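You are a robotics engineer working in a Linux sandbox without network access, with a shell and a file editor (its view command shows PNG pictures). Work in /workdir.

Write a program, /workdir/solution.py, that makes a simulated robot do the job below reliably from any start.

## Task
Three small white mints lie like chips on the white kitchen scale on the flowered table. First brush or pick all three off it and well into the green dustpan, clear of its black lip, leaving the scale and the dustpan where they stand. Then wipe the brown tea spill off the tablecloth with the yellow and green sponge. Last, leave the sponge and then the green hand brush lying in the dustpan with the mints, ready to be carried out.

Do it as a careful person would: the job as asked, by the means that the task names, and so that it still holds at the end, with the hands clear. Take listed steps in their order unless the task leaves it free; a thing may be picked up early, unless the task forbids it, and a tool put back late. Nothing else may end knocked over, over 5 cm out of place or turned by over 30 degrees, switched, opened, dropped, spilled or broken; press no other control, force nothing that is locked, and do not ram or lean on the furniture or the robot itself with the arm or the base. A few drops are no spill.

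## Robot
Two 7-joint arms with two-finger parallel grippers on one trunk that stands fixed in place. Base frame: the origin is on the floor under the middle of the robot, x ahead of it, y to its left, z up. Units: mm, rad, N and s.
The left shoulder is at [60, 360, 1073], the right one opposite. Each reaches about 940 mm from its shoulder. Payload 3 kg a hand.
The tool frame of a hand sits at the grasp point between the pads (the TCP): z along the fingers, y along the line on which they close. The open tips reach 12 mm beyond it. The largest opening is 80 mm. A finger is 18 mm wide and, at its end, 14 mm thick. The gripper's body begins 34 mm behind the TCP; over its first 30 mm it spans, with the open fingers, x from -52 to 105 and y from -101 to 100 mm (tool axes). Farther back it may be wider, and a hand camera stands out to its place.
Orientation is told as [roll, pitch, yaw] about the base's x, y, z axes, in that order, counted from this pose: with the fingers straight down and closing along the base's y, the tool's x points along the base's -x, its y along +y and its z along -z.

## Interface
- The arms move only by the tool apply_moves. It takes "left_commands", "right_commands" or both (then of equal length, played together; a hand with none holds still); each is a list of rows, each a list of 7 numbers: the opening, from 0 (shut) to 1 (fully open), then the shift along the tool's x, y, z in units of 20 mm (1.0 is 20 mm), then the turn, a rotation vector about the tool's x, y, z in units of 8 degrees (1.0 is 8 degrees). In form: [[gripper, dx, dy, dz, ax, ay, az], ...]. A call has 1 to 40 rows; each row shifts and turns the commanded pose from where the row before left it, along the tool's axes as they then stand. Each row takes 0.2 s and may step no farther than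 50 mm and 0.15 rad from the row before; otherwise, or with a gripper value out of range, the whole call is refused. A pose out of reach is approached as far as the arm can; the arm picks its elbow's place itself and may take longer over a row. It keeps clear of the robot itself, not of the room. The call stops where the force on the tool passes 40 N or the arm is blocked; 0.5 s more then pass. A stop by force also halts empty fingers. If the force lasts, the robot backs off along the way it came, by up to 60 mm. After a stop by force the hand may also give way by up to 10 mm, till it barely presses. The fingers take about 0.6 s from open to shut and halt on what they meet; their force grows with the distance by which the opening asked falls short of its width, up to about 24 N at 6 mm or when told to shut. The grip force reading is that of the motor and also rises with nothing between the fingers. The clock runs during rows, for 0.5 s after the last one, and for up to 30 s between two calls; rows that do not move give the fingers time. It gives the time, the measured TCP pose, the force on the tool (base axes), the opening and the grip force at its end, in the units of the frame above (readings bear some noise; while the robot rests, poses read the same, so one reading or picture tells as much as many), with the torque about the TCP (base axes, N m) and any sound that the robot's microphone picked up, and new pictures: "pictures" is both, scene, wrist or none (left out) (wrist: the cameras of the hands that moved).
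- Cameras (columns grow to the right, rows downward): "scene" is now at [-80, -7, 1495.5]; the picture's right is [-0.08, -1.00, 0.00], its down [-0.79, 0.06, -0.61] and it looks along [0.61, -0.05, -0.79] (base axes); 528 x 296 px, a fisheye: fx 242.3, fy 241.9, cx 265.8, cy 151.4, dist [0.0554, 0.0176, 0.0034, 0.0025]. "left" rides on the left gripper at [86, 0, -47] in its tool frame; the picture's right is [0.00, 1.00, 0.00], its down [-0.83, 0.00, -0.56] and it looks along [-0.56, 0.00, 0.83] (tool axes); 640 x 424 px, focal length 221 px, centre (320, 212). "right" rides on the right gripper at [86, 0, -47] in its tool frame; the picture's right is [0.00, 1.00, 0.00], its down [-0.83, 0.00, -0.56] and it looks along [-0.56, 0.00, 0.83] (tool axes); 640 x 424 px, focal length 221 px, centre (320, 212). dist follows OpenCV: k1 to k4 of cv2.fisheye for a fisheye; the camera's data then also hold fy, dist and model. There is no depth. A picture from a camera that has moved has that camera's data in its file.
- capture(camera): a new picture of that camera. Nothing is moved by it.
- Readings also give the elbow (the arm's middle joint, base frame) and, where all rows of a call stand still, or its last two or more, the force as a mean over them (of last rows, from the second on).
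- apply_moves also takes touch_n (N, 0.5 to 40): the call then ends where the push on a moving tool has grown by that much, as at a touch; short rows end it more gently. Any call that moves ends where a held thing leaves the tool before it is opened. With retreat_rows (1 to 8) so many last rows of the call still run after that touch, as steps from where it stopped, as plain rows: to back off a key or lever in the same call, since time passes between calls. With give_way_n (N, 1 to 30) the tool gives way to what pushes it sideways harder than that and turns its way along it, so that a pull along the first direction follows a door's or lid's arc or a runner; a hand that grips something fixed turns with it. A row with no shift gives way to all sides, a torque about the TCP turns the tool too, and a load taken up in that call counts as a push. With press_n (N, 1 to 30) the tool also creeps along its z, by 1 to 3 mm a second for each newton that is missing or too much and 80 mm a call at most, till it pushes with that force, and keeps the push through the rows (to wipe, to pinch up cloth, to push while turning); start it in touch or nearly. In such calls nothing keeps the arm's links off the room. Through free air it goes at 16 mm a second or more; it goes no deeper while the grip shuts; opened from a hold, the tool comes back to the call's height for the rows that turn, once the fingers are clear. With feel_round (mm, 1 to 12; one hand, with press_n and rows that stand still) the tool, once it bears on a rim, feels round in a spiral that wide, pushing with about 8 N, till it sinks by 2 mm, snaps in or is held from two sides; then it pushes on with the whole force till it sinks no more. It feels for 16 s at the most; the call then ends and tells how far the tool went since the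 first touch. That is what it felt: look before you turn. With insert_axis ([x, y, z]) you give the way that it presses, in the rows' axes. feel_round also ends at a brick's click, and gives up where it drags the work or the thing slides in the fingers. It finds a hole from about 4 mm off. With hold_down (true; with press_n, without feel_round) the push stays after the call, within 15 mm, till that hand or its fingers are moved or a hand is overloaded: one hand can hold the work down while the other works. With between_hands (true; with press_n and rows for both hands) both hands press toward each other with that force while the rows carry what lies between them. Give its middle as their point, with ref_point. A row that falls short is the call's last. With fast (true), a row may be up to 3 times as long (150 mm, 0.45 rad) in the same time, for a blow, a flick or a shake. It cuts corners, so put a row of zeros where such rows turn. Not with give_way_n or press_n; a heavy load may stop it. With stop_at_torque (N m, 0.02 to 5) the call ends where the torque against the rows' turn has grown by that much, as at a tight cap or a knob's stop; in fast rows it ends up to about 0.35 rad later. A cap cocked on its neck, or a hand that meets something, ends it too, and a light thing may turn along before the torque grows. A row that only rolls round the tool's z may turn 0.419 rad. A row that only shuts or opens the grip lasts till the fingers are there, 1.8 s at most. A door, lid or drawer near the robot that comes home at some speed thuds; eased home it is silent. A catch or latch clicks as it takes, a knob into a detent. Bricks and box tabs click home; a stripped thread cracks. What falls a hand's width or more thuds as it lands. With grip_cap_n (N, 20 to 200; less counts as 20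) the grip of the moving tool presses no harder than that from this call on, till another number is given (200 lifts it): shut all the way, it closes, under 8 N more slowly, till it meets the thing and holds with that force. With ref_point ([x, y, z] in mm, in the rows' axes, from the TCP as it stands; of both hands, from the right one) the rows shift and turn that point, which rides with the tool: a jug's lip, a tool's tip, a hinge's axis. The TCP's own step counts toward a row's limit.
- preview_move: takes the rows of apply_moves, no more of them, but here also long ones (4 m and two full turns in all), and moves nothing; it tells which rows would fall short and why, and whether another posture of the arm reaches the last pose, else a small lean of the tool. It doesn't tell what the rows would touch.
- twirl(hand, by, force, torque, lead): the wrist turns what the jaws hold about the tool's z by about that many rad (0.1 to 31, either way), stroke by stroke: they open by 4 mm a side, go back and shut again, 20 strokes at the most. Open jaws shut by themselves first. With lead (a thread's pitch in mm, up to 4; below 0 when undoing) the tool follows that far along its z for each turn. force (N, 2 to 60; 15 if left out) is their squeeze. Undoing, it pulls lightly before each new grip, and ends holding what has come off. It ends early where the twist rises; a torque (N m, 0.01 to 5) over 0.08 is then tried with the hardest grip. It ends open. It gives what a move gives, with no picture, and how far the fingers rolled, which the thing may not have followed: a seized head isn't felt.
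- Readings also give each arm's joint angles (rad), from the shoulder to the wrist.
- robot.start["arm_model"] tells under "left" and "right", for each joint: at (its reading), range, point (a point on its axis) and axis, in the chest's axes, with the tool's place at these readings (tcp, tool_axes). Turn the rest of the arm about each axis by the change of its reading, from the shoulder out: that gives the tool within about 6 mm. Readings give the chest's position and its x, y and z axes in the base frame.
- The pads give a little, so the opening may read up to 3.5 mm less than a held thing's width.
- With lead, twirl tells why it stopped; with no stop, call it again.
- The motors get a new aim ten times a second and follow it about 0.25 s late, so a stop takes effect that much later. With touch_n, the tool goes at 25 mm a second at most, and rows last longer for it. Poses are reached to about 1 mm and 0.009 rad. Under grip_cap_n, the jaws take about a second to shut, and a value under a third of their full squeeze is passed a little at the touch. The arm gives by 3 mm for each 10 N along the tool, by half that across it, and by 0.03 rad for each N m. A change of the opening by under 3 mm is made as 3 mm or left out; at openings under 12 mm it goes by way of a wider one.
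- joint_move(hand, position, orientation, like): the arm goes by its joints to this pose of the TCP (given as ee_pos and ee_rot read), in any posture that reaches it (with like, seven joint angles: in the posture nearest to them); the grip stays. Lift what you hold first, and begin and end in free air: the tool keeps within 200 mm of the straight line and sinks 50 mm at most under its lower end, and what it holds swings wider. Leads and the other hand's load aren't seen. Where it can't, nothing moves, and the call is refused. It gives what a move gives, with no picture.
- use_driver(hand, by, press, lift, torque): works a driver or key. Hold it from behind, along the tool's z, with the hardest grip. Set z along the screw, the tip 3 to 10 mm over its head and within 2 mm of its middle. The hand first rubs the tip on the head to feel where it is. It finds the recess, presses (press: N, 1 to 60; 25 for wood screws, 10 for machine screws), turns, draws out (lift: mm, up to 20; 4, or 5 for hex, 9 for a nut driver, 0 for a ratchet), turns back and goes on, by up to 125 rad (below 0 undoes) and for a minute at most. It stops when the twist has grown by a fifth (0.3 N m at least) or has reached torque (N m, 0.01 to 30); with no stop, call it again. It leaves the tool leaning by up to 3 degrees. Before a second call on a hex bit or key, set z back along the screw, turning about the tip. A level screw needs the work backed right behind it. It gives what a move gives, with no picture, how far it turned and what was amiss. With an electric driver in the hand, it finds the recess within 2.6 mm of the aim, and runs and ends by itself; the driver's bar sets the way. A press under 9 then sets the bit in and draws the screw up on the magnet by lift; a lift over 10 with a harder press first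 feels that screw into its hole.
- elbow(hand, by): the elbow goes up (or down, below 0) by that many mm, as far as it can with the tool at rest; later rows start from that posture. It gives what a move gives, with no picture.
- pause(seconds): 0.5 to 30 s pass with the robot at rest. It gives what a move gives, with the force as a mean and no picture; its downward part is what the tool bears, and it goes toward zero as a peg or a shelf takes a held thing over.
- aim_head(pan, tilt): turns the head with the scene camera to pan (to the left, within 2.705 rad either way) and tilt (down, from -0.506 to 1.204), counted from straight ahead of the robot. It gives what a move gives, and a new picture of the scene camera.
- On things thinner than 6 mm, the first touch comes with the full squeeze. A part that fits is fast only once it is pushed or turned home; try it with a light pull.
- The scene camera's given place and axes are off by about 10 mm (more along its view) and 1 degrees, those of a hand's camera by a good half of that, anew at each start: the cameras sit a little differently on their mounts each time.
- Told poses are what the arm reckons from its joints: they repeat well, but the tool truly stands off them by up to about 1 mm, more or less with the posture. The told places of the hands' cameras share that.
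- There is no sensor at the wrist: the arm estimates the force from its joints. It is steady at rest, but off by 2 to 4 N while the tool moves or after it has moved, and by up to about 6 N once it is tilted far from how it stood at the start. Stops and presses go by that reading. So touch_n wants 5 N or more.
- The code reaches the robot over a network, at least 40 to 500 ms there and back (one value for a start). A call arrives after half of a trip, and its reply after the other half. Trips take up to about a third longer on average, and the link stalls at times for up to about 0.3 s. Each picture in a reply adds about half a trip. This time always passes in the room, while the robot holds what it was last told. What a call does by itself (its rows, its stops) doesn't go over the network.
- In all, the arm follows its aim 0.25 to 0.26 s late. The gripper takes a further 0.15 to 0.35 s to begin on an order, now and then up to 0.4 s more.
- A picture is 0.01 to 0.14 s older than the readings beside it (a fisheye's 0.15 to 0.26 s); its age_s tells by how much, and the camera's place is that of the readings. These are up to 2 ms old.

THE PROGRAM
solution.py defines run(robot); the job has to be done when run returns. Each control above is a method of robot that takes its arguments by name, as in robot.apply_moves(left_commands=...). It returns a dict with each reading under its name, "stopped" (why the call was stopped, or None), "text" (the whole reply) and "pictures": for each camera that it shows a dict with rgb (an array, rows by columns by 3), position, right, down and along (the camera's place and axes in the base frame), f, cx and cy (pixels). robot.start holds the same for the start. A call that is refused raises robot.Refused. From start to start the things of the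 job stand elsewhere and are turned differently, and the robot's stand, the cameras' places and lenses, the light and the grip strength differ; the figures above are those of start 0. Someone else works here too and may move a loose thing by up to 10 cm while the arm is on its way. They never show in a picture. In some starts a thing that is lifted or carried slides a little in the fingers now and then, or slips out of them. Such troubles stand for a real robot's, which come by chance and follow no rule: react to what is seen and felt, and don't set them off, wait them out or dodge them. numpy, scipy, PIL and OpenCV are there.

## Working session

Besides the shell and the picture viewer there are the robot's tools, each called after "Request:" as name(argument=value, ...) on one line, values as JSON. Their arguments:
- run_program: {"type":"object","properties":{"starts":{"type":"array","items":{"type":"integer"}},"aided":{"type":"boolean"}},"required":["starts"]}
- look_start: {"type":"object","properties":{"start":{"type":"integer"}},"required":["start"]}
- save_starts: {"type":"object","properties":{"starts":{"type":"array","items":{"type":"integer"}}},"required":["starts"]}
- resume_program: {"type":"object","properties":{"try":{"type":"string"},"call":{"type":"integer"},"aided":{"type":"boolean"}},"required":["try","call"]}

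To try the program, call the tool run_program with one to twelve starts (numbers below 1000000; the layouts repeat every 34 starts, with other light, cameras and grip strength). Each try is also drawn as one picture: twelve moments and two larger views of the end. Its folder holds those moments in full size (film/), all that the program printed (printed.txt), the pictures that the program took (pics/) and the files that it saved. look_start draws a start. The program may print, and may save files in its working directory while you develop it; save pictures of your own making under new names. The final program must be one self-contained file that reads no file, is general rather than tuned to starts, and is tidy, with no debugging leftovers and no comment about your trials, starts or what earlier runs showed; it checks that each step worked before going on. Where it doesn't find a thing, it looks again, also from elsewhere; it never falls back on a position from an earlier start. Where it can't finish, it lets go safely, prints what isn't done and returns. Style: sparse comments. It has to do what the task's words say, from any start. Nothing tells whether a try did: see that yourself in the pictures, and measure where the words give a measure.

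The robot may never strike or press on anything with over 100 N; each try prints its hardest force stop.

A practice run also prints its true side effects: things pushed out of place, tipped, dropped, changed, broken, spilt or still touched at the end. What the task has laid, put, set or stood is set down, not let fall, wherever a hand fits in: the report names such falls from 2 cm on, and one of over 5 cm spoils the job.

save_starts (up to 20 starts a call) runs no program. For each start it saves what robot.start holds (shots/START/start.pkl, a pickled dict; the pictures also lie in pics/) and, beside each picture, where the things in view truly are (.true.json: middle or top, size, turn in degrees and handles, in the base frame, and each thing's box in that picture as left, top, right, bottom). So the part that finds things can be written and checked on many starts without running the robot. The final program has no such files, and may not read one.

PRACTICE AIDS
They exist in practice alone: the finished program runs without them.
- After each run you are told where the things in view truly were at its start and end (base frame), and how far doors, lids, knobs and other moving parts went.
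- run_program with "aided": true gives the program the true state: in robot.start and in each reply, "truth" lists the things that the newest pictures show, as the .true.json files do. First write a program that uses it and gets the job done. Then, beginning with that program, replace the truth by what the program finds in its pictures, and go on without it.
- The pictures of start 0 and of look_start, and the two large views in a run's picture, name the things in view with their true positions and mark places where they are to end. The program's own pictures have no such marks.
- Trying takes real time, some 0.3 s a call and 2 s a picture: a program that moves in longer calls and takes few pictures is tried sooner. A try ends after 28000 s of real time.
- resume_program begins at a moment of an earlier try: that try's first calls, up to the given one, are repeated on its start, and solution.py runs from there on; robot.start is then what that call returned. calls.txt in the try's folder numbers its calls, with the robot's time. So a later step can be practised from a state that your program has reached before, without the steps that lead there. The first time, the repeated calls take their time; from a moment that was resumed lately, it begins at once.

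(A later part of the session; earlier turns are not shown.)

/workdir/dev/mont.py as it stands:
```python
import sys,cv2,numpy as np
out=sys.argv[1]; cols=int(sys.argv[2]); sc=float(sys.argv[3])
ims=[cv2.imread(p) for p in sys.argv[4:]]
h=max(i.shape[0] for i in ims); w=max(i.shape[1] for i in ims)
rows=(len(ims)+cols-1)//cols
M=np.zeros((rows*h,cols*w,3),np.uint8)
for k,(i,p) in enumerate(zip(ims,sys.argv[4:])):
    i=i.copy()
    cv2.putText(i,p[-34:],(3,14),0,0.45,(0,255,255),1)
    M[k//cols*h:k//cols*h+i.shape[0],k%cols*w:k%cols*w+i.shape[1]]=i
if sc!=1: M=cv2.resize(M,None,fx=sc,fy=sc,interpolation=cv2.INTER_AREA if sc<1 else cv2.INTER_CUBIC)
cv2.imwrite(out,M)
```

View /workdir/dev/m2.png

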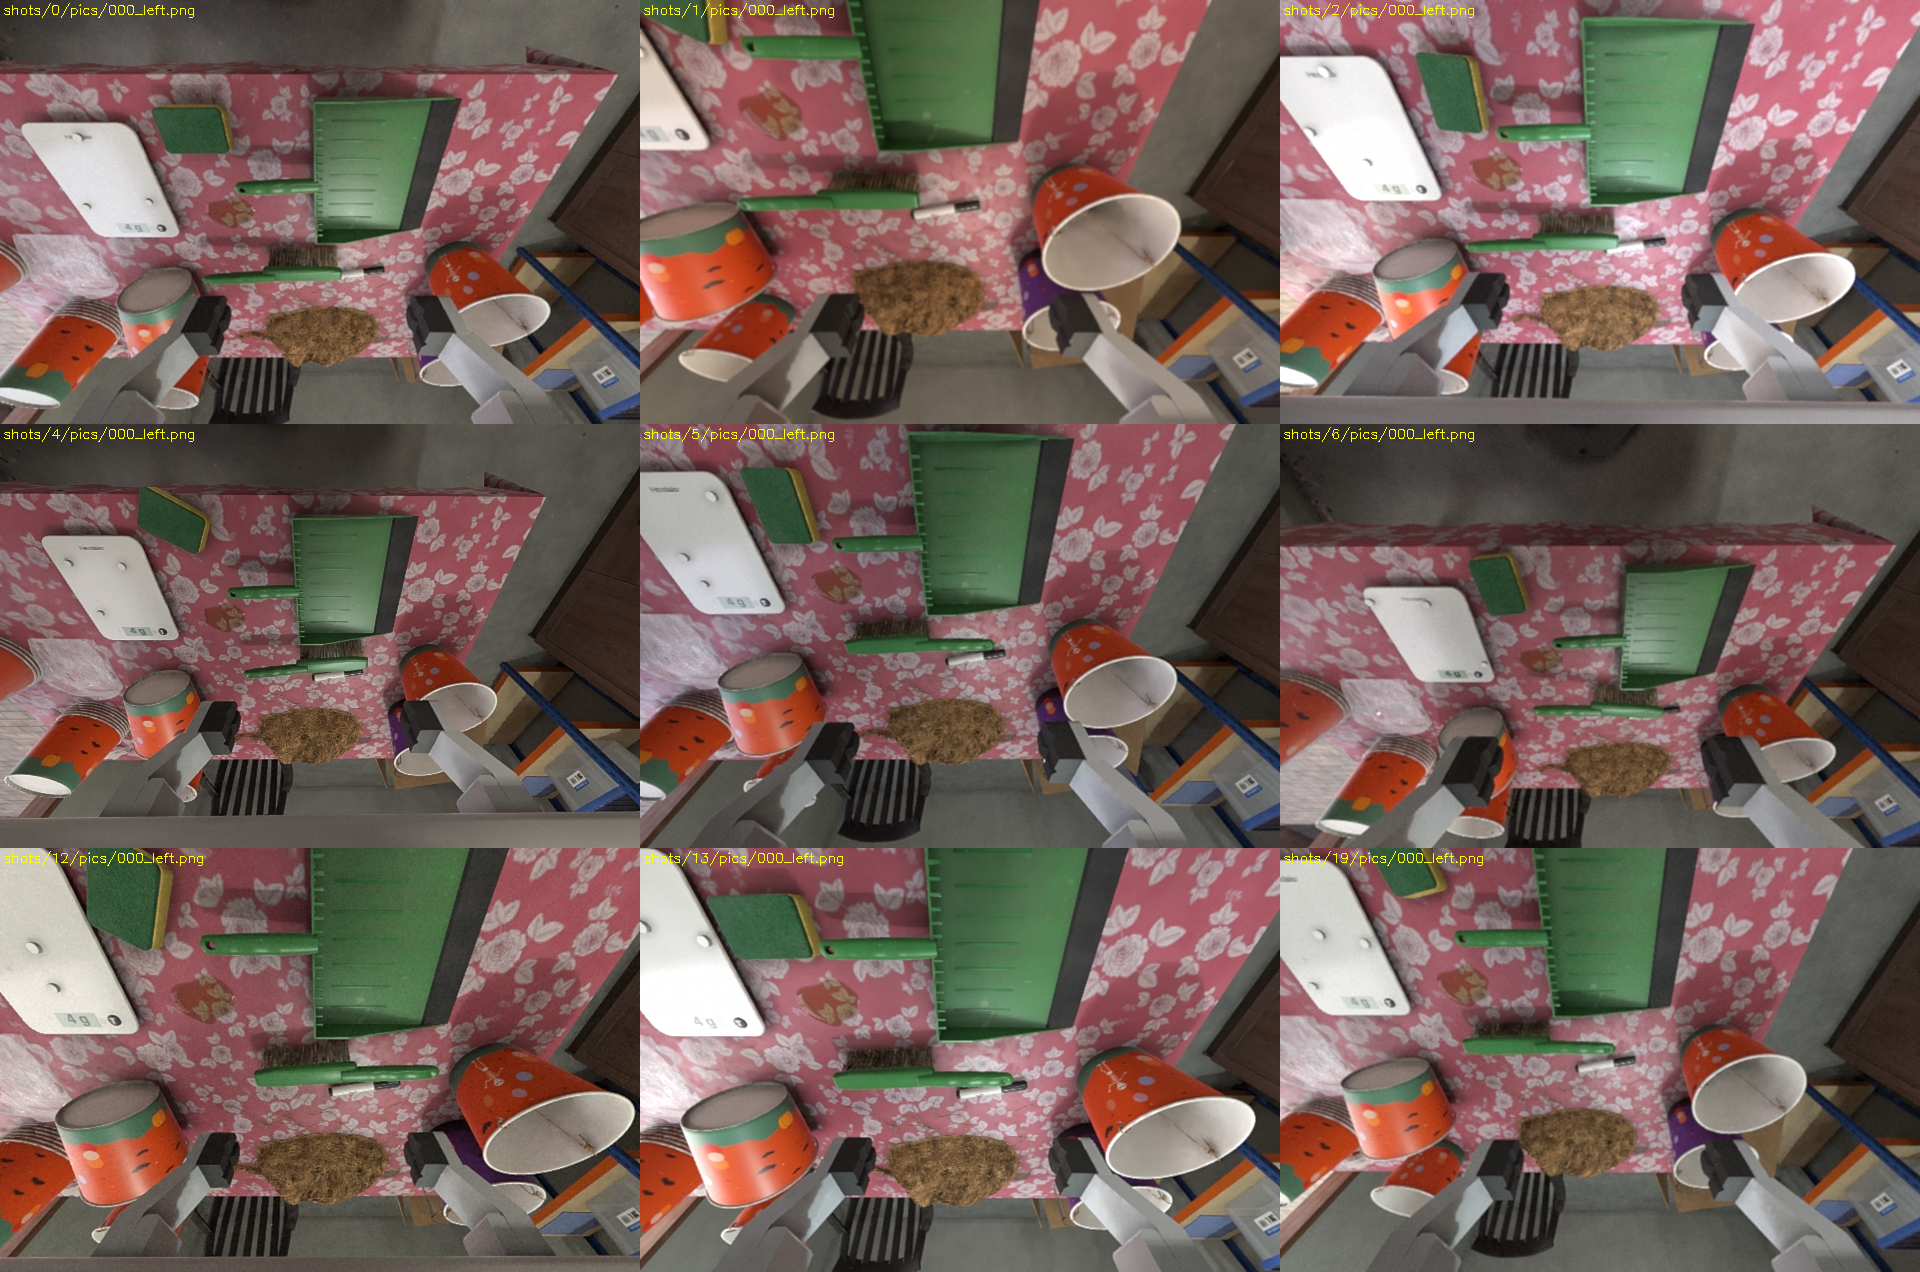

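Request:
look_start(start=5)

```text
time: 0.0
left_ee_pos: [520.9, 203.6, 1099.2]
left_ee_rot: [0.0, 0.0, 0.0]
left_wrist_force: [0.0, 0.0, 0.0]
left_moment: [0.0, 0.0, 0.0]
left_finger_gap: 80.0
left_grip_force: 0.0
left_joint angles: [0.213, -0.204, 0.108, 2.224, 0.024, 1.121, 0.309]
left_elbow: [73.9, 347.9, 1398.9]
right_ee_pos: [593.5, -265.2, 1045.8]
right_ee_rot: [0.0, 0.0, 0.002]
right_wrist_force: [0.0, 0.0, 0.0]
right_moment: [0.0, 0.0, 0.0]
right_finger_gap: 80.0
right_grip_force: 0.1
right_joint angles: [0.091, 0.009, 0.084, 2.126, 0.0, 1.007, 0.175]
right_elbow: [144.0, -344.9, 1388.1]
chest position: [-0.2, -0.1, 1073.0]
chest axes: [[1.0, 0.0004, 0.0], [-0.0004, 1.0, 0.0], [0.0, 0.0, 1.0]]
head pan, tilt: [0.4, 0.637]
pictures: runs/002_start5/pics/000_scene.png, runs/002_start5/pics/000_right.png, runs/002_start5/pics/000_left.png
```

View /workdir/runs/002_start5/pics/000_left.png

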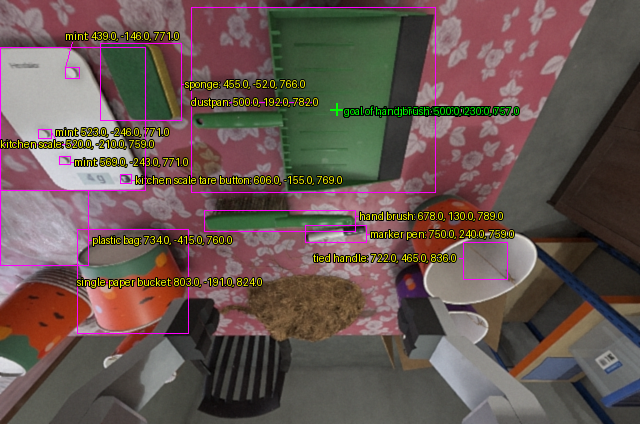

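```bash
cd /workdir; python3 -c "
import cv2
a=cv2.imread('shots/5/pics/000_left.png')[0:280,150:460]
b=cv2.imread('shots/7/pics/000_right.png')[0:280,330:640]
import numpy as np
cv2.imwrite('dev/m.png',cv2.resize(np.hstack([a,b]),None,fx=3,fy=3,interpolation=cv2.INTER_CUBIC))"
```

```text
(no output)
```

View /workdir/dev/m.png

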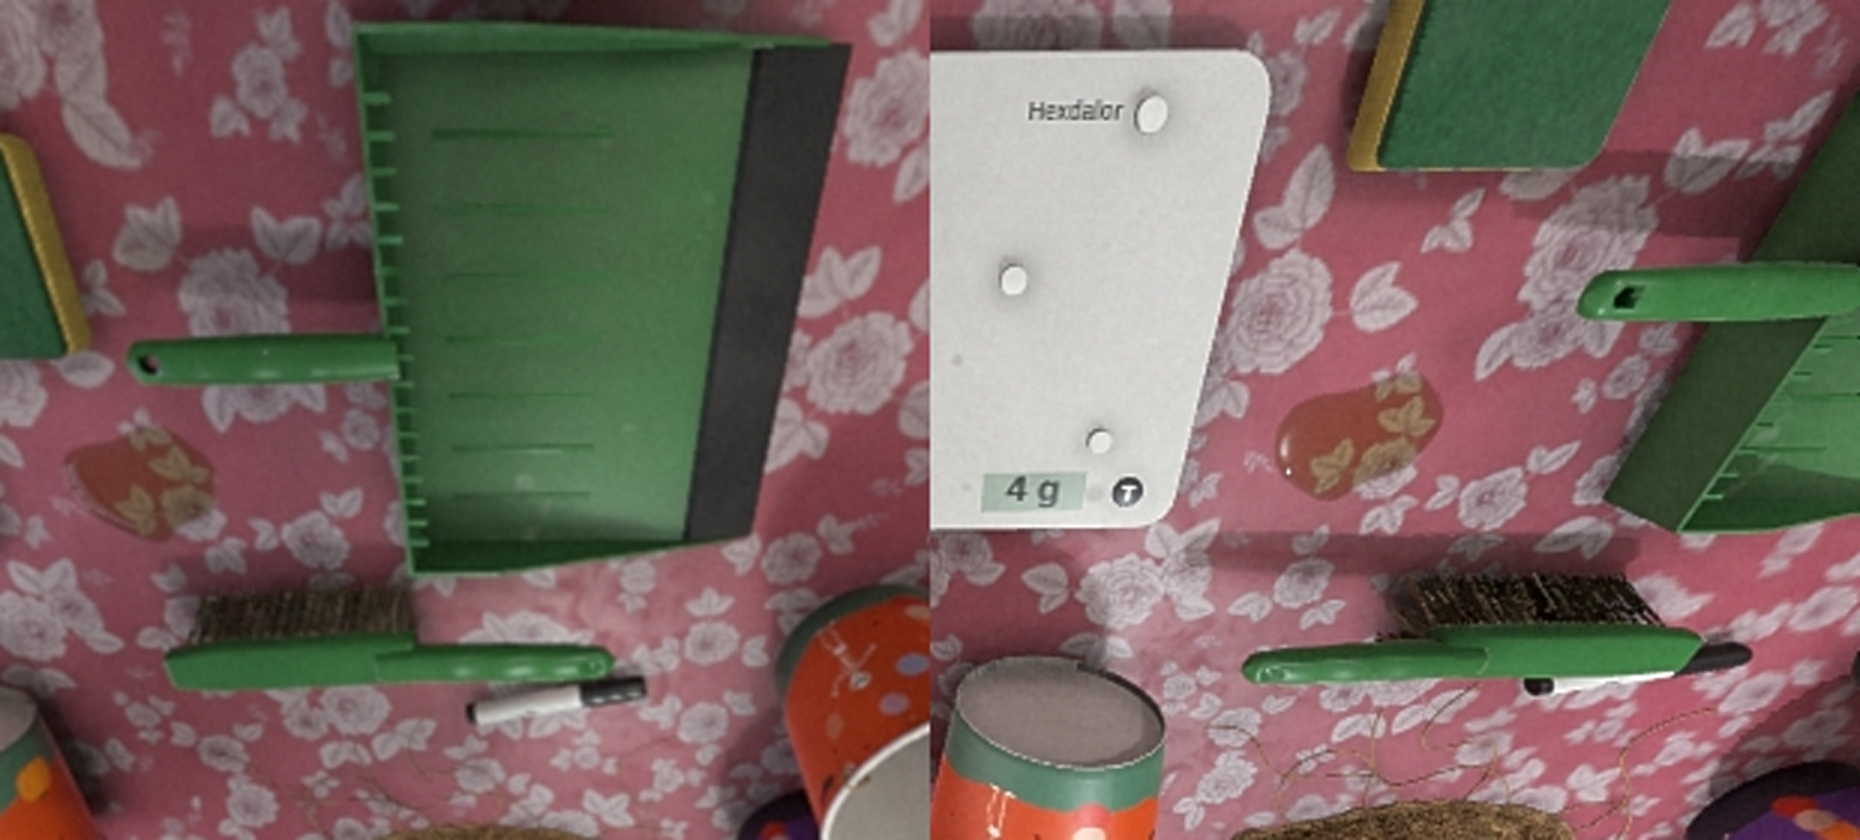

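```bash
cd /workdir; cat > dev/base.py <<'E'
import pickle, time
import numpy as np
from scipy.spatial.transform import Rotation as Rot
R0=np.diag([-1.,1,-1])
def rot(yaw=0,pitch=0,roll=0):
    """degrees; pitch about the tool's y, roll about its x"""
    return Rot.from_euler('z',yaw,degrees=True).as_matrix()@R0@Rot.from_euler('y',pitch,degrees=True).as_matrix()@Rot.from_euler('x',roll,degrees=True).as_matrix()
class Arm:
    def __init__(s,robot,name,S):
        s.robot=robot;s.n=name;s.S=S;s.g=S['r'][name+'_finger_gap']/80
        s.g=min(1,max(0,s.g))
    @property
    def p(s): return np.array(s.S['r'][s.n+'_ee_pos'])
    @property
    def R(s): return Rot.from_euler('xyz',s.S['r'][s.n+'_ee_rot']).as_matrix()@R0
    def rows(s,p,R,step=40,ang=0.13,p0=None,Rs=None):
        p0=s.p if p0 is None else p0; Rs=s.R if Rs is None else Rs
        rv=Rot.from_matrix(Rs.T@R).as_rotvec()
        n=int(max(1,np.ceil(np.linalg.norm(p-p0)/step),np.ceil(np.linalg.norm(rv)/ang)))
        out=[];C=Rs
        for i in range(n):
            out.append([s.g,*(C.T@(p-p0)/n/20),*(rv/n/np.radians(8))])
            C=C@Rot.from_rotvec(rv/n).as_matrix()
        return [[float(v) for v in r] for r in out]
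    def send(s,rows,**k):
        for i in range(0,len(rows),40):
            t=time.time()
            r=s.robot.apply_moves(**{s.n+'_commands':rows[i:i+40]},**k)
            s.S['r']=r
            print(s.n,'t',r['time'],'real %.1f'%(time.time()-t),'p',r[s.n+'_ee_pos'],'rot',r[s.n+'_ee_rot'],'F',r[s.n+'_wrist_force'],'gap',r[s.n+'_finger_gap'],'gf',r[s.n+'_grip_force'],'stop',r['stopped'])
        return r
    def go(s,p,R=None,step=40,**k):
        R=s.R if R is None else R
        p=np.array(p,float)
        r=s.send(s.rows(p,R,step),**k)
        print('   want',p.round(1),'err',(s.p-p).round(1),'rot err',np.degrees(Rot.from_matrix(R.T@s.R).as_rotvec()).round(2))
        return r
    def grip(s,mm,**k):
        s.g=mm/80
        return s.send([[s.g,0,0,0,0,0,0]],**k)
SHOTS=[]
def shot(robot,S,cam,tag=''):
    t=time.time()
    r=robot.capture(camera=cam)
    if not SHOTS: print('capture keys',list(r.keys()),r['text'])
    print('shot',len(SHOTS),cam,tag,'real %.1f'%(time.time()-t))
    SHOTS.append(dict(cam=cam,tag=tag,pic=r['pictures'][cam],r={k:v for k,v in S['r'].items() if k!='pictures'},truth=r.get('truth')))
    pickle.dump(SHOTS,open('shots.pkl','wb'))
    return r
E
cat > dev/e1.py <<'E'
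def run(robot):
    S={'r':robot.start}
    L=Arm(robot,'left',S);R=Arm(robot,'right',S)
    print(robot.start['truth'])
    r=L.go([480,330,1100],rot(0)); print(r['text'])
    for p,o in [([600,-200,1050],rot(0,0)),([560,-200,1050],rot(0,34)),([600,-230,950],rot(0,15)),([600,-230,950],rot(90,15)),([600,-230,950],rot(-60,15)),([600,-230,880],rot(0,0)),([640,-80,900],rot(0,0))]:
        R.go(p,o); shot(robot,S,'right')
    R.go([560,-200,950],rot(0,0))
    for p,o in [([560,200,1050],rot(0,34)),([560,200,900],rot(0,0)),([600,250,900],rot(-90,0)),([600,230,880],rot(-90,-30)),([720,100,920],rot(0,0)),([680,100,900],rot(0,-25)),([560,100,930],rot(-90,-55))]:
        L.go(p,o); shot(robot,S,'left')
    R.go([560,-200,950],rot(90,0)); shot(robot,S,'left')
    R.grip(0); shot(robot,S,'left'); shot(robot,S,'right')
    print(robot.preview_move(right_commands=[[1,0,-30,0,0,0,0]])['text'])
    shot(robot,S,'scene')
E
cat dev/base.py dev/e1.py > solution.py
```

```text
(no output)
```

Request:
run_program(starts=[0], aided=true)

```text
start 0: the program ran to its end; ended at 53 s after 37 calls; force stops 0; side effects: sponge was laid on the spill, not wiped over it; picture: runs/003_start0/film.png
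truly, at the start (base frame, mm): mint middle [644.0, -202.0, 771.0], turned 49.0 degrees; dustpan middle [600.0, 142.0, 782.0], turned 90.0 degrees; mint middle [654.0, -320.0, 771.0], turned -12.0 degrees; mint middle [530.0, -259.0, 771.0], turned -151.0 degrees; sponge middle [520.0, -80.0, 766.0]; hand brush middle [800.0, 10.0, 789.0], turned 90.0 degrees; kitchen scale middle [620.0, -260.0, 759.0], turned 90.0 degrees; kitchen scale tare button middle [706.0, -205.0, 769.0], slid to -0.0 (shut 0.0, open 2.0)
truly, at the end (base frame, mm): mint middle [644.0, -202.0, 771.0], turned 49.0 degrees; dustpan middle [600.0, 142.0, 782.0], turned 90.0 degrees; mint middle [654.0, -320.0, 771.0], turned -12.0 degrees; mint middle [530.0, -259.0, 771.0], turned -151.0 degrees; sponge middle [520.0, -80.0, 766.0]; hand brush middle [800.0, 10.0, 789.0], turned 90.0 degrees; kitchen scale middle [620.0, -260.0, 759.0], turned 90.0 degrees; kitchen scale tare button middle [706.0, -205.0, 769.0], slid to -0.0 (shut 0.0, open 2.0); marker pen middle [850.0, 190.0, 759.0], turned 102.0 degrees; single paper bucket middle [903.0, -241.0, 824.0], turned 101.0 degrees; plastic bag middle [834.0, -465.0, 760.0]; finished bucket middle [820.0, 415.0, 825.0], turned 160.0 degrees; long loose string middle [976.0, 106.0, 766.0]
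truly, parts that move: kitchen scale tare button slides from 0 (shut) to 2 (open) mm: -0 at the start, -0 to -0 on the way, -0 at the end
11 -0.57]
shot 5 right  real 0.6
right t 22.4 real 1.9 p [641.3, -81.5, 900.6] rot [-0.002, -0.007, -0.003] F [0.7, 1.4, 0.4] gap 80.2 gf 0.1 stop None
   want [640. -80. 900.] err [ 1.3 -1.5  0.6] rot err [ 0.12 -0.4   0.17]
shot 6 right  real 0.8
right t 25.0 real 1.9 p [560.8, -198.0, 949.4] rot [0.002, 0.002, -0.001] F [0.9, 3.0, -0.6] gap 80.2 gf 0.1 stop None
   want [ 560. -200.  950.] err [ 0.8  2.  -0.6] rot err [-0.11  0.11  0.06]
left t 27.4 real 2.0 p [559.4, 201.5, 1050.7] rot [-0.003, 0.597, -0.007] F [1.1, 1.5, -0.3] gap 80.2 gf 0.0 stop None
   want [ 560.  200. 1050.] err [-0.6  1.5  0.7] rot err [-0.05  0.21  0.33]
shot 7 left  real 0.7
left t 30.2 real 1.9 p [560.3, 199.6, 899.2] rot [0.007, -0.005, -0.002] F [1.5, 0.9, 0.9] gap 80.2 gf 0.0 stop None
   want [560. 200. 900.] err [ 0.3 -0.4 -0.8] rot err [-0.4  -0.29  0.11]
shot 8 left  real 0.5
left t 33.8 real 1.9 p [600.1, 250.5, 898.6] rot [-0.004, -0.005, -1.564] F [0.7, -0.1, -0.9] gap 80.2 gf 0.0 stop None
   want [600. 250. 900.] err [ 0.1  0.5 -1.4] rot err [ 0.23 -0.29 -0.39]
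shot 9 left  real 0.6
left t 35.6 real 1.7 p [600.0, 229.2, 880.7] rot [0.005, -0.524, -1.578] F [0.4, 1.5, -1.5] gap 80.2 gf 0.1 stop None
   want [600. 230. 880.] err [ 0.  -0.8  0.7] rot err [-0.08 -0.02  0.36]
shot 10 left  real 0.6
left t 39.3 real 2.6 p [719.2, 100.7, 918.5] rot [0.005, 0.004, -0.001] F [1.4, 0.8, -0.3] gap 80.2 gf 0.1 stop None
   want [720. 100. 920.] err [-0.8  0.7 -1.5] rot err [-0.29  0.23  0.06]
shot 11 left  real 0.7
left t 41.3 real 1.5 p [680.2, 99.4, 900.7] rot [-0.007, -0.44, 0.007] F [0.7, -0.4, -1.5] gap 80.2 gf 0.1 stop None
   want [680. 100. 900.] err [ 0.2 -0.6  0.7] rot err [ 0.23 -0.21 -0.36]
shot 12 left  real 0.6
left t 44.9 real 2.8 p [560.5, 100.2, 930.4] rot [-0.002, -0.956, -1.571] F [1.8, 3.1, -2.6] gap 80.2 gf 0.0 stop None
   want [560. 100. 930.] err [0.5 0.2 0.4] rot err [0.12 0.23 0.01]
shot 13 left  real 0.8
right t 49.2 real 3.5 p [559.0, -201.0, 949.4] rot [0.003, -0.002, 1.569] F [-0.6, 1.8, 0.6] gap 80.2 gf 0.1 stop None
   want [ 560. -200.  950.] err [-1.  -1.  -0.6] rot err [-0.17 -0.11  0.1 ]
shot 14 left  real 0.6
right t 51.4 real 1.6 p [559.0, -201.0, 949.5] rot [0.003, -0.002, 1.569] F [-0.7, 1.7, 0.6] gap 0.0 gf 19.0 stop None
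shot 15 left  real 0.7
shot 16 right  real 0.5
right hand would fall short: row 1 (row 1: the arm is stretched; short by 313.0 mm and 0.0 rad; no clear posture reaches the last pose from here)
shot 17 scene  real 0.6
```

```bash
cd /workdir; ls -R runs/003_start0 | head -80; head -c 6000 runs/003_start0/printed.txt; cat runs/003_start0/calls.txt | head -20
```

```text
runs/003_start0:
calls.txt
film
film.png
pics
printed.txt
shots.pkl
solution.py

runs/003_start0/film:
00_0s.png
01_7s.png
02_12s.png
03_17s.png
04_22s.png
05_27s.png
06_34s.png
07_39s.png
08_45s.png
09_51s.png
10_52s.png
11_53s.png

runs/003_start0/pics:
000_left.json
000_left.png
000_right.json
000_right.png
000_scene.json
000_scene.png
003_right.json
003_right.png
006_right.json
006_right.png
008_right.json
008_right.png
011_right.json
011_right.png
014_right.json
014_right.png
016_right.json
016_right.png
019_right.json
019_right.png
023_left.json
023_left.png
025_left.json
025_left.png
028_left.json
028_left.png
030_left.json
030_left.png
033_left.json
033_left.png
035_left.json
035_left.png
038_left.json
038_left.png
040_left.json
040_left.png
043_left.json
043_left.png
044_right.json
044_right.png
046_scene.json
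046_scene.png
[{'name': 'mint', 'centre': [644.0, -202.0, 771.0], 'size': [13.0, 13.0, 6.0], 'yaw': 49.0, 'tilt': 0, 'foot_top_z': [768.0, 774.0]}, {'name': 'dustpan', 'centre': [600.0, 142.0, 782.0], 'size': [343.0, 245.0, 64.0], 'yaw': 90.0, 'tilt': 0, 'foot_top_z': [750.0, 814.0], 'handles': [[600.0, 24.0, 799.0]]}, {'name': 'mint', 'centre': [654.0, -320.0, 771.0], 'size': [13.0, 13.0, 6.0], 'yaw': -12.0, 'tilt': 0, 'foot_top_z': [768.0, 774.0]}, {'name': 'mint', 'centre': [530.0, -259.0, 771.0], 'size': [13.0, 13.0, 6.0], 'yaw': -151.0, 'tilt': 0, 'foot_top_z': [768.0, 774.0]}, {'name': 'sponge', 'centre': [520.0, -80.0, 766.0], 'corners': [[490.0, -35.0, 753.0], [490.0, -125.0, 753.0], [550.0, -125.0, 753.0], [550.0, -35.0, 779.0]], 'top_z': 782.0}, {'name': 'hand brush', 'centre': [800.0, 10.0, 789.0], 'size': [284.0, 36.0, 78.0], 'yaw': 90.0, 'tilt': 0, 'foot_top_z': [750.0, 828.0], 'handles': [[800.0, -75.0, 813.0]]}, {'name': 'kitchen scale', 'centre': [620.0, -260.0, 759.0], 'size': [170.0, 220.0, 18.0], 'yaw': 90.0, 'tilt': 0, 'foot_top_z': [750.0, 768.0]}, {'name': 'kitchen scale tare button', 'centre': [706.0, -205.0, 769.0], 'handles': [[706.0, -205.0, 771.0]], 'moves': 'slides', 'axis': [0.0, 0.0, -1.0], 'now': -0.0, 'shut_open': [0.0, 2.0]}]
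left t 2.6 real 2.1 p [481.0, 328.7, 1100.0] rot [0.0, 0.0, 0.002] F [1.3, 1.0, -0.4] gap 80.2 gf 0.0 stop None
   want [ 480.  330. 1100.] err [ 1.  -1.3  0. ] rot err [ 0.    0.   -0.11]
time: 2.6
left_ee_pos: [481.0, 328.7, 1100.0]
left_ee_rot: [0.0, 0.0, 0.002]
left_wrist_force: [1.3, 1.0, -0.4]
left_moment: [-0.26, 0.29, -0.03]
left_finger_gap: 80.2
left_grip_force: 0.0
left_joint angles: [0.199, -0.407, -0.113, 2.414, -0.049, 1.133, 0.117]
left_elbow: [13.1, 379.0, 1396.1]
right_ee_pos: [423.8, -313.6, 1041.2]
right_ee_rot: [0.0, 0.0, 0.0]
right_wrist_force: [1.0, 0.4, 0.2]
right_moment: [-0.03, 0.11, -0.07]
right_finger_gap: 80.2
right_grip_force: 0.1
right_joint angles: [0.045, -0.532, 0.079, 2.674, 0.047, 0.998, 0.087]
right_elbow: [-29.9, -357.9, 1387.0]
left joints allow a turn about the tool's z of: [4.538, -2.094]
chest position: [0.1, -0.0, 1072.8]
chest axes: [[1.0, 0.0, 0.0], [0.0, 1.0, 0.0], [0.0, 0.0, 1.0]]
head pan, tilt: [-0.082, 0.909]
right t 4.5 real 1.7 p [600.0, -200.3, 1050.6] rot [-0.002, 0.002, 0.0] F [-2.3, 0.8, 2.0] gap 80.2 gf 0.1 stop None
   want [ 600. -200. 1050.] err [ 0.  -0.3  0.6] rot err [ 0.11  0.11 -0.  ]
capture keys ['stopped', 'text', 'taken', 'truth', 'pictures'] taken
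shot 0 right  real 0.7
right t 6.7 real 1.7 p [560.6, -200.6, 1049.6] rot [0.004, 0.59, 0.004] F [0.8, 0.5, 0.0] gap 80.2 gf 0.0 stop None
   want [ 560. -200. 1050.] err [ 0.6 -0.6 -0.4] rot err [-0.1  -0.2  -0.19]
shot 1 right  real 0.8
right t 8.2 real 1.1 p [598.9, -228.9, 951.4] rot [-0.004, 0.269, 0.0] F [-2.4, 0.9, 1.3] gap 80.2 gf 0.0 stop None
   want [ 600. -230.  950.] err [-1.1  1.1  1.4] rot err [ 0.23  0.41 -0.  ]
shot 2 right  real 0.5
right t 11.8 real 2.1 p [600.8, -230.2, 948.8] rot [-0.003, 0.26, 1.569] F [-0.8, 2.7, 0.5] gap 80.2 gf 0.0 stop None
   want [ 600. -230.  950.] err [ 0.8 -0.2 -1.2] rot err [ 0.15 -0.1   0.1 ]
shot 3 right  real 0.7
right t 17.0 real 3.6 p [599.7, -230.0, 949.7] rot [0.002, 0.26, -1.056] F [0.8, 1.3, -0.7] gap 80.2 gf 0.0 stop None
   want [ 600. -230.  950.] err [-0.3  0.  -0.3] rot err [-0.24 -0.1   0.49]
shot 4 right  real 0.8
right t 19.8 real 2.2 p [599.7, -230.1, 879.7] rot [0.0, 0.002, 0.01] F [-2.0, 1.2, 1.4] gap 80.2 gf 0.1 stop None
   want [ 600. -230.  880.] err [-0.3 -0.1 -0.3] rot err [ 0.    0.11 -0.57]
shot 5 right  real 0.6
right t 22.4 real 1.9 p [641.3, -81.5, 900.6] rot [-0.002, -0.007, -0.003] F [0.7, 1.4, 0.4] gap 80.2 gf 0.1 stop None
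   want [640. -80. 900.] err [ 1.3 -1.5  0.6] rot err [ 0.12 -0.4   0.17]
shot 6 right  real 0.8
right t 25.0 real 1.9 p [560.8, -198.0, 949.4] rot [0.002, 0.002, -0.001] F [0.9, 3.0, -0.6] gap 80.2 gf 0.1 stop None
   want [ 560. -200.  950.] err [ 0.8  2.  -0.6] rot err [-0.11  0.11  0.06]
left t 27.4 real 2.0 p [559.4, 201.5, 1050.7] rot [-0.003, 0.597, -0.007] F [1.1, 1.5, -0.3] gap 80.2 gf 0.0 stop None
   want [ 560.  200. 1050.] err [-0.6  1.5  0.7] rot err [-0.05  0.21  0.33]
shot 7 left  real 0.7
left t 30.2 real 1.9 p [560.3, 199.6, 899.2] rot [0.007, -0.005, -0.002] F [1.5, 0.9, 0.9] gap 80.2 gf 0.0 stop None
   want [560. 200. 900.] err [ 0.3 -0.4 -0.8] rot err [-0.4  -0.29  0.11]
shot 8 left  real 0.5
left t 33.8 real 1.9 p [600.1, 250.5, 898.6] rot [-0.004, -0.005, -1.564] F [0.7, -0.1, -0.9] gap 80.2 gf 0.0 stop None
   want [600. 250. 900.] err [ 0.1  0.5 -1.4] rot err [ 0.23 -0.29 -0.39]
shot 9 left  real 0.6
left t 35.6 real 1.7 p [600.0, 229.2, 880.7] rot [0.005, -0.524, -1.578] F [0.4, 1.5, -1.5] gap 80.2 gf 0.1 stop None
   want [600. 230. 880.] err [ 0.  -0.8  0.7] rot err [-0.08 -0.02  0.36]
shot 10 left  real 0.6
left t 39.3 real 2.6 p [719.2, 100.7, 918.5] rot [0.005, 0.004, -0.001] F [1.4, 0.8, -0.3] gap 80.2 gf 0.1 stop None
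   want [720. 100. 920.] err [-0.8  0.7 -1.5] rot err [-0.29  0.23  0.06]
shot 11 left  real 0.7
left t 41.3 real 1.5 p [680.2, 99.4, 900.7] rot [-0.007, -0.44, 0.007] F [0.7, -0.4, -1.5] gap 80.2 gf 0.1 stop None
   want [680. 100. 900.] err [ 0.2 -0.6  0.7] rot err [ 0.23 -0.21 -0.36]
shot 12 left  real 0.6
left t 44.9 real 2.8 p [560.5, 100.2, 930.4] rot [-0.002, -0.956, -1.571] F [1.8, 3.1, -2.6] gap 80.2 gf 0.0 stop None
   want [560. 100. 930.] err [0.5 0.2 0.4] rot err [0.12 0.23 0.01]
shot 13 left  real 0.8
right t 49.2 real 3.5 p [559.0, -201.0, 949.4] rot [0.003, -0.002, 1.569] F [-0.6, 1.8, 0.6] gap 80.2 gf 0.1 stop None
   want [ 560. -200.  950.] err [-1.  -1.  -0.6] rot err [-0.17 -0.11  0.1 ]
shot 14 left  real 0.6
right t 51.4 real 1.6 p [559.0, -201.0, 949.5] rot [0.003, -0.002, 1.569] F [-0.7, 1.7, 0.6] gap 0.0 gf 19.0 stop None
shot 15 left  real 0.7
shot 16 right  real 0.5
right hand would fall short: row 1 (row 1: the arm is stretched; short by 313.0 mm and 0.0 rad; no1 2.6 s apply_moves
2 4.5 s apply_moves
3 4.7 s capture
4 6.7 s apply_moves
5 6.8 s capture
6 8.2 s apply_moves
7 8.4 s capture
8 11.8 s apply_moves
9 12.0 s capture
10 17.0 s apply_moves
11 17.2 s capture
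12 19.8 s apply_moves
13 20.0 s capture
14 22.4 s apply_moves
15 22.6 s capture
16 25.0 s apply_moves
17 27.4 s apply_moves
18 27.6 s capture
19 30.2 s apply_moves
20 30.4 s capture
```

View /workdir/runs/003_start0/film.png

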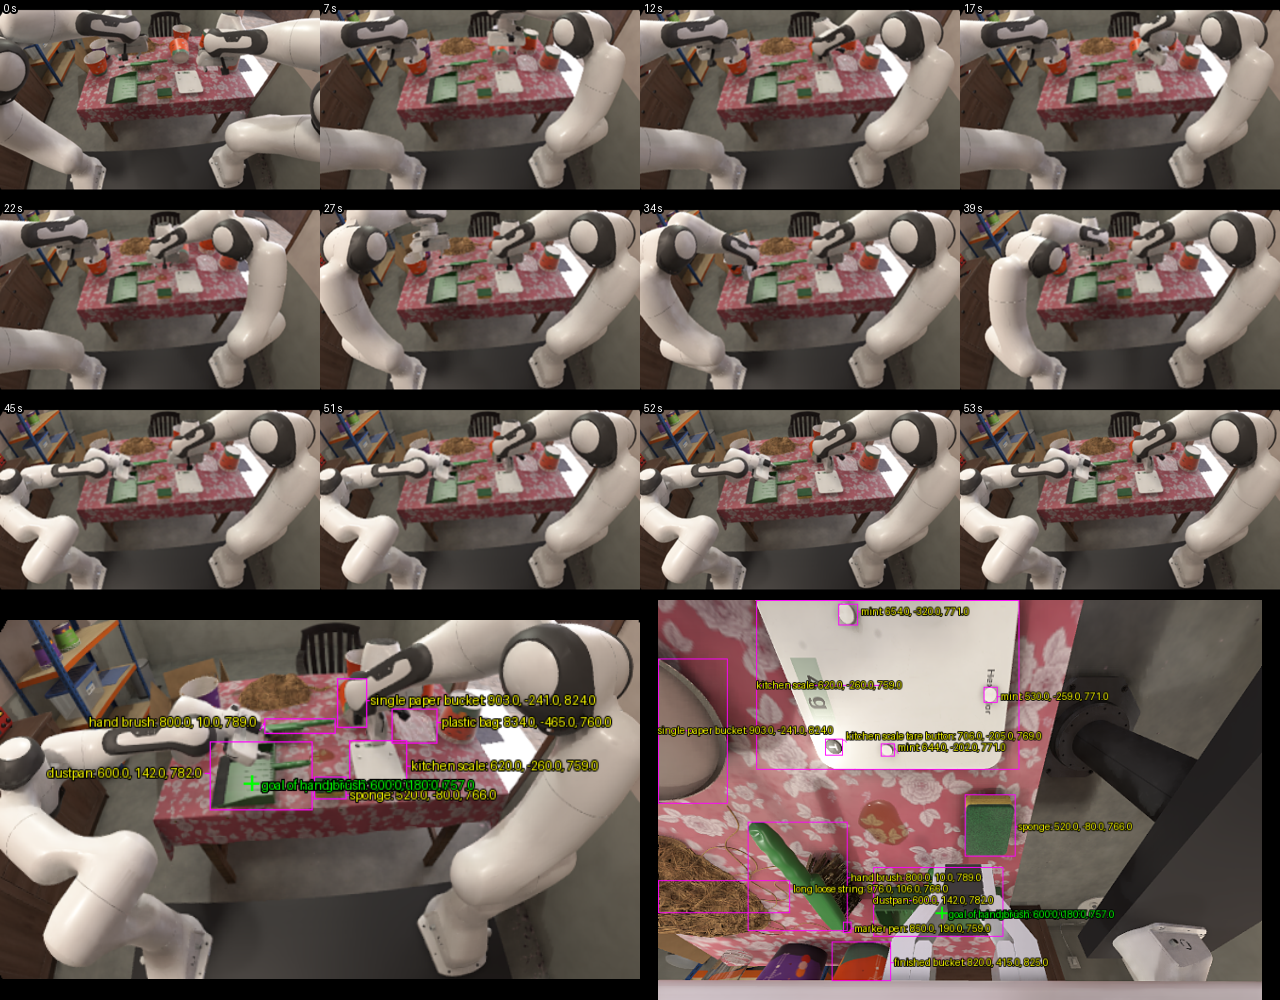

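```bash
cd /workdir/runs/003_start0/pics; python3 ../../../dev/mont.py /workdir/dev/m.png 3 1 003_right.png 006_right.png 008_right.png 011_right.png 014_right.png 016_right.png 019_right.png 044_right.png 040_left.png; python3 ../../../dev/mont.py /workdir/dev/m2.png 3 1 023_left.png 025_left.png 028_left.png 030_left.png 033_left.png 035_left.png 038_left.png 043_left.png
```

```text
(no output)
```

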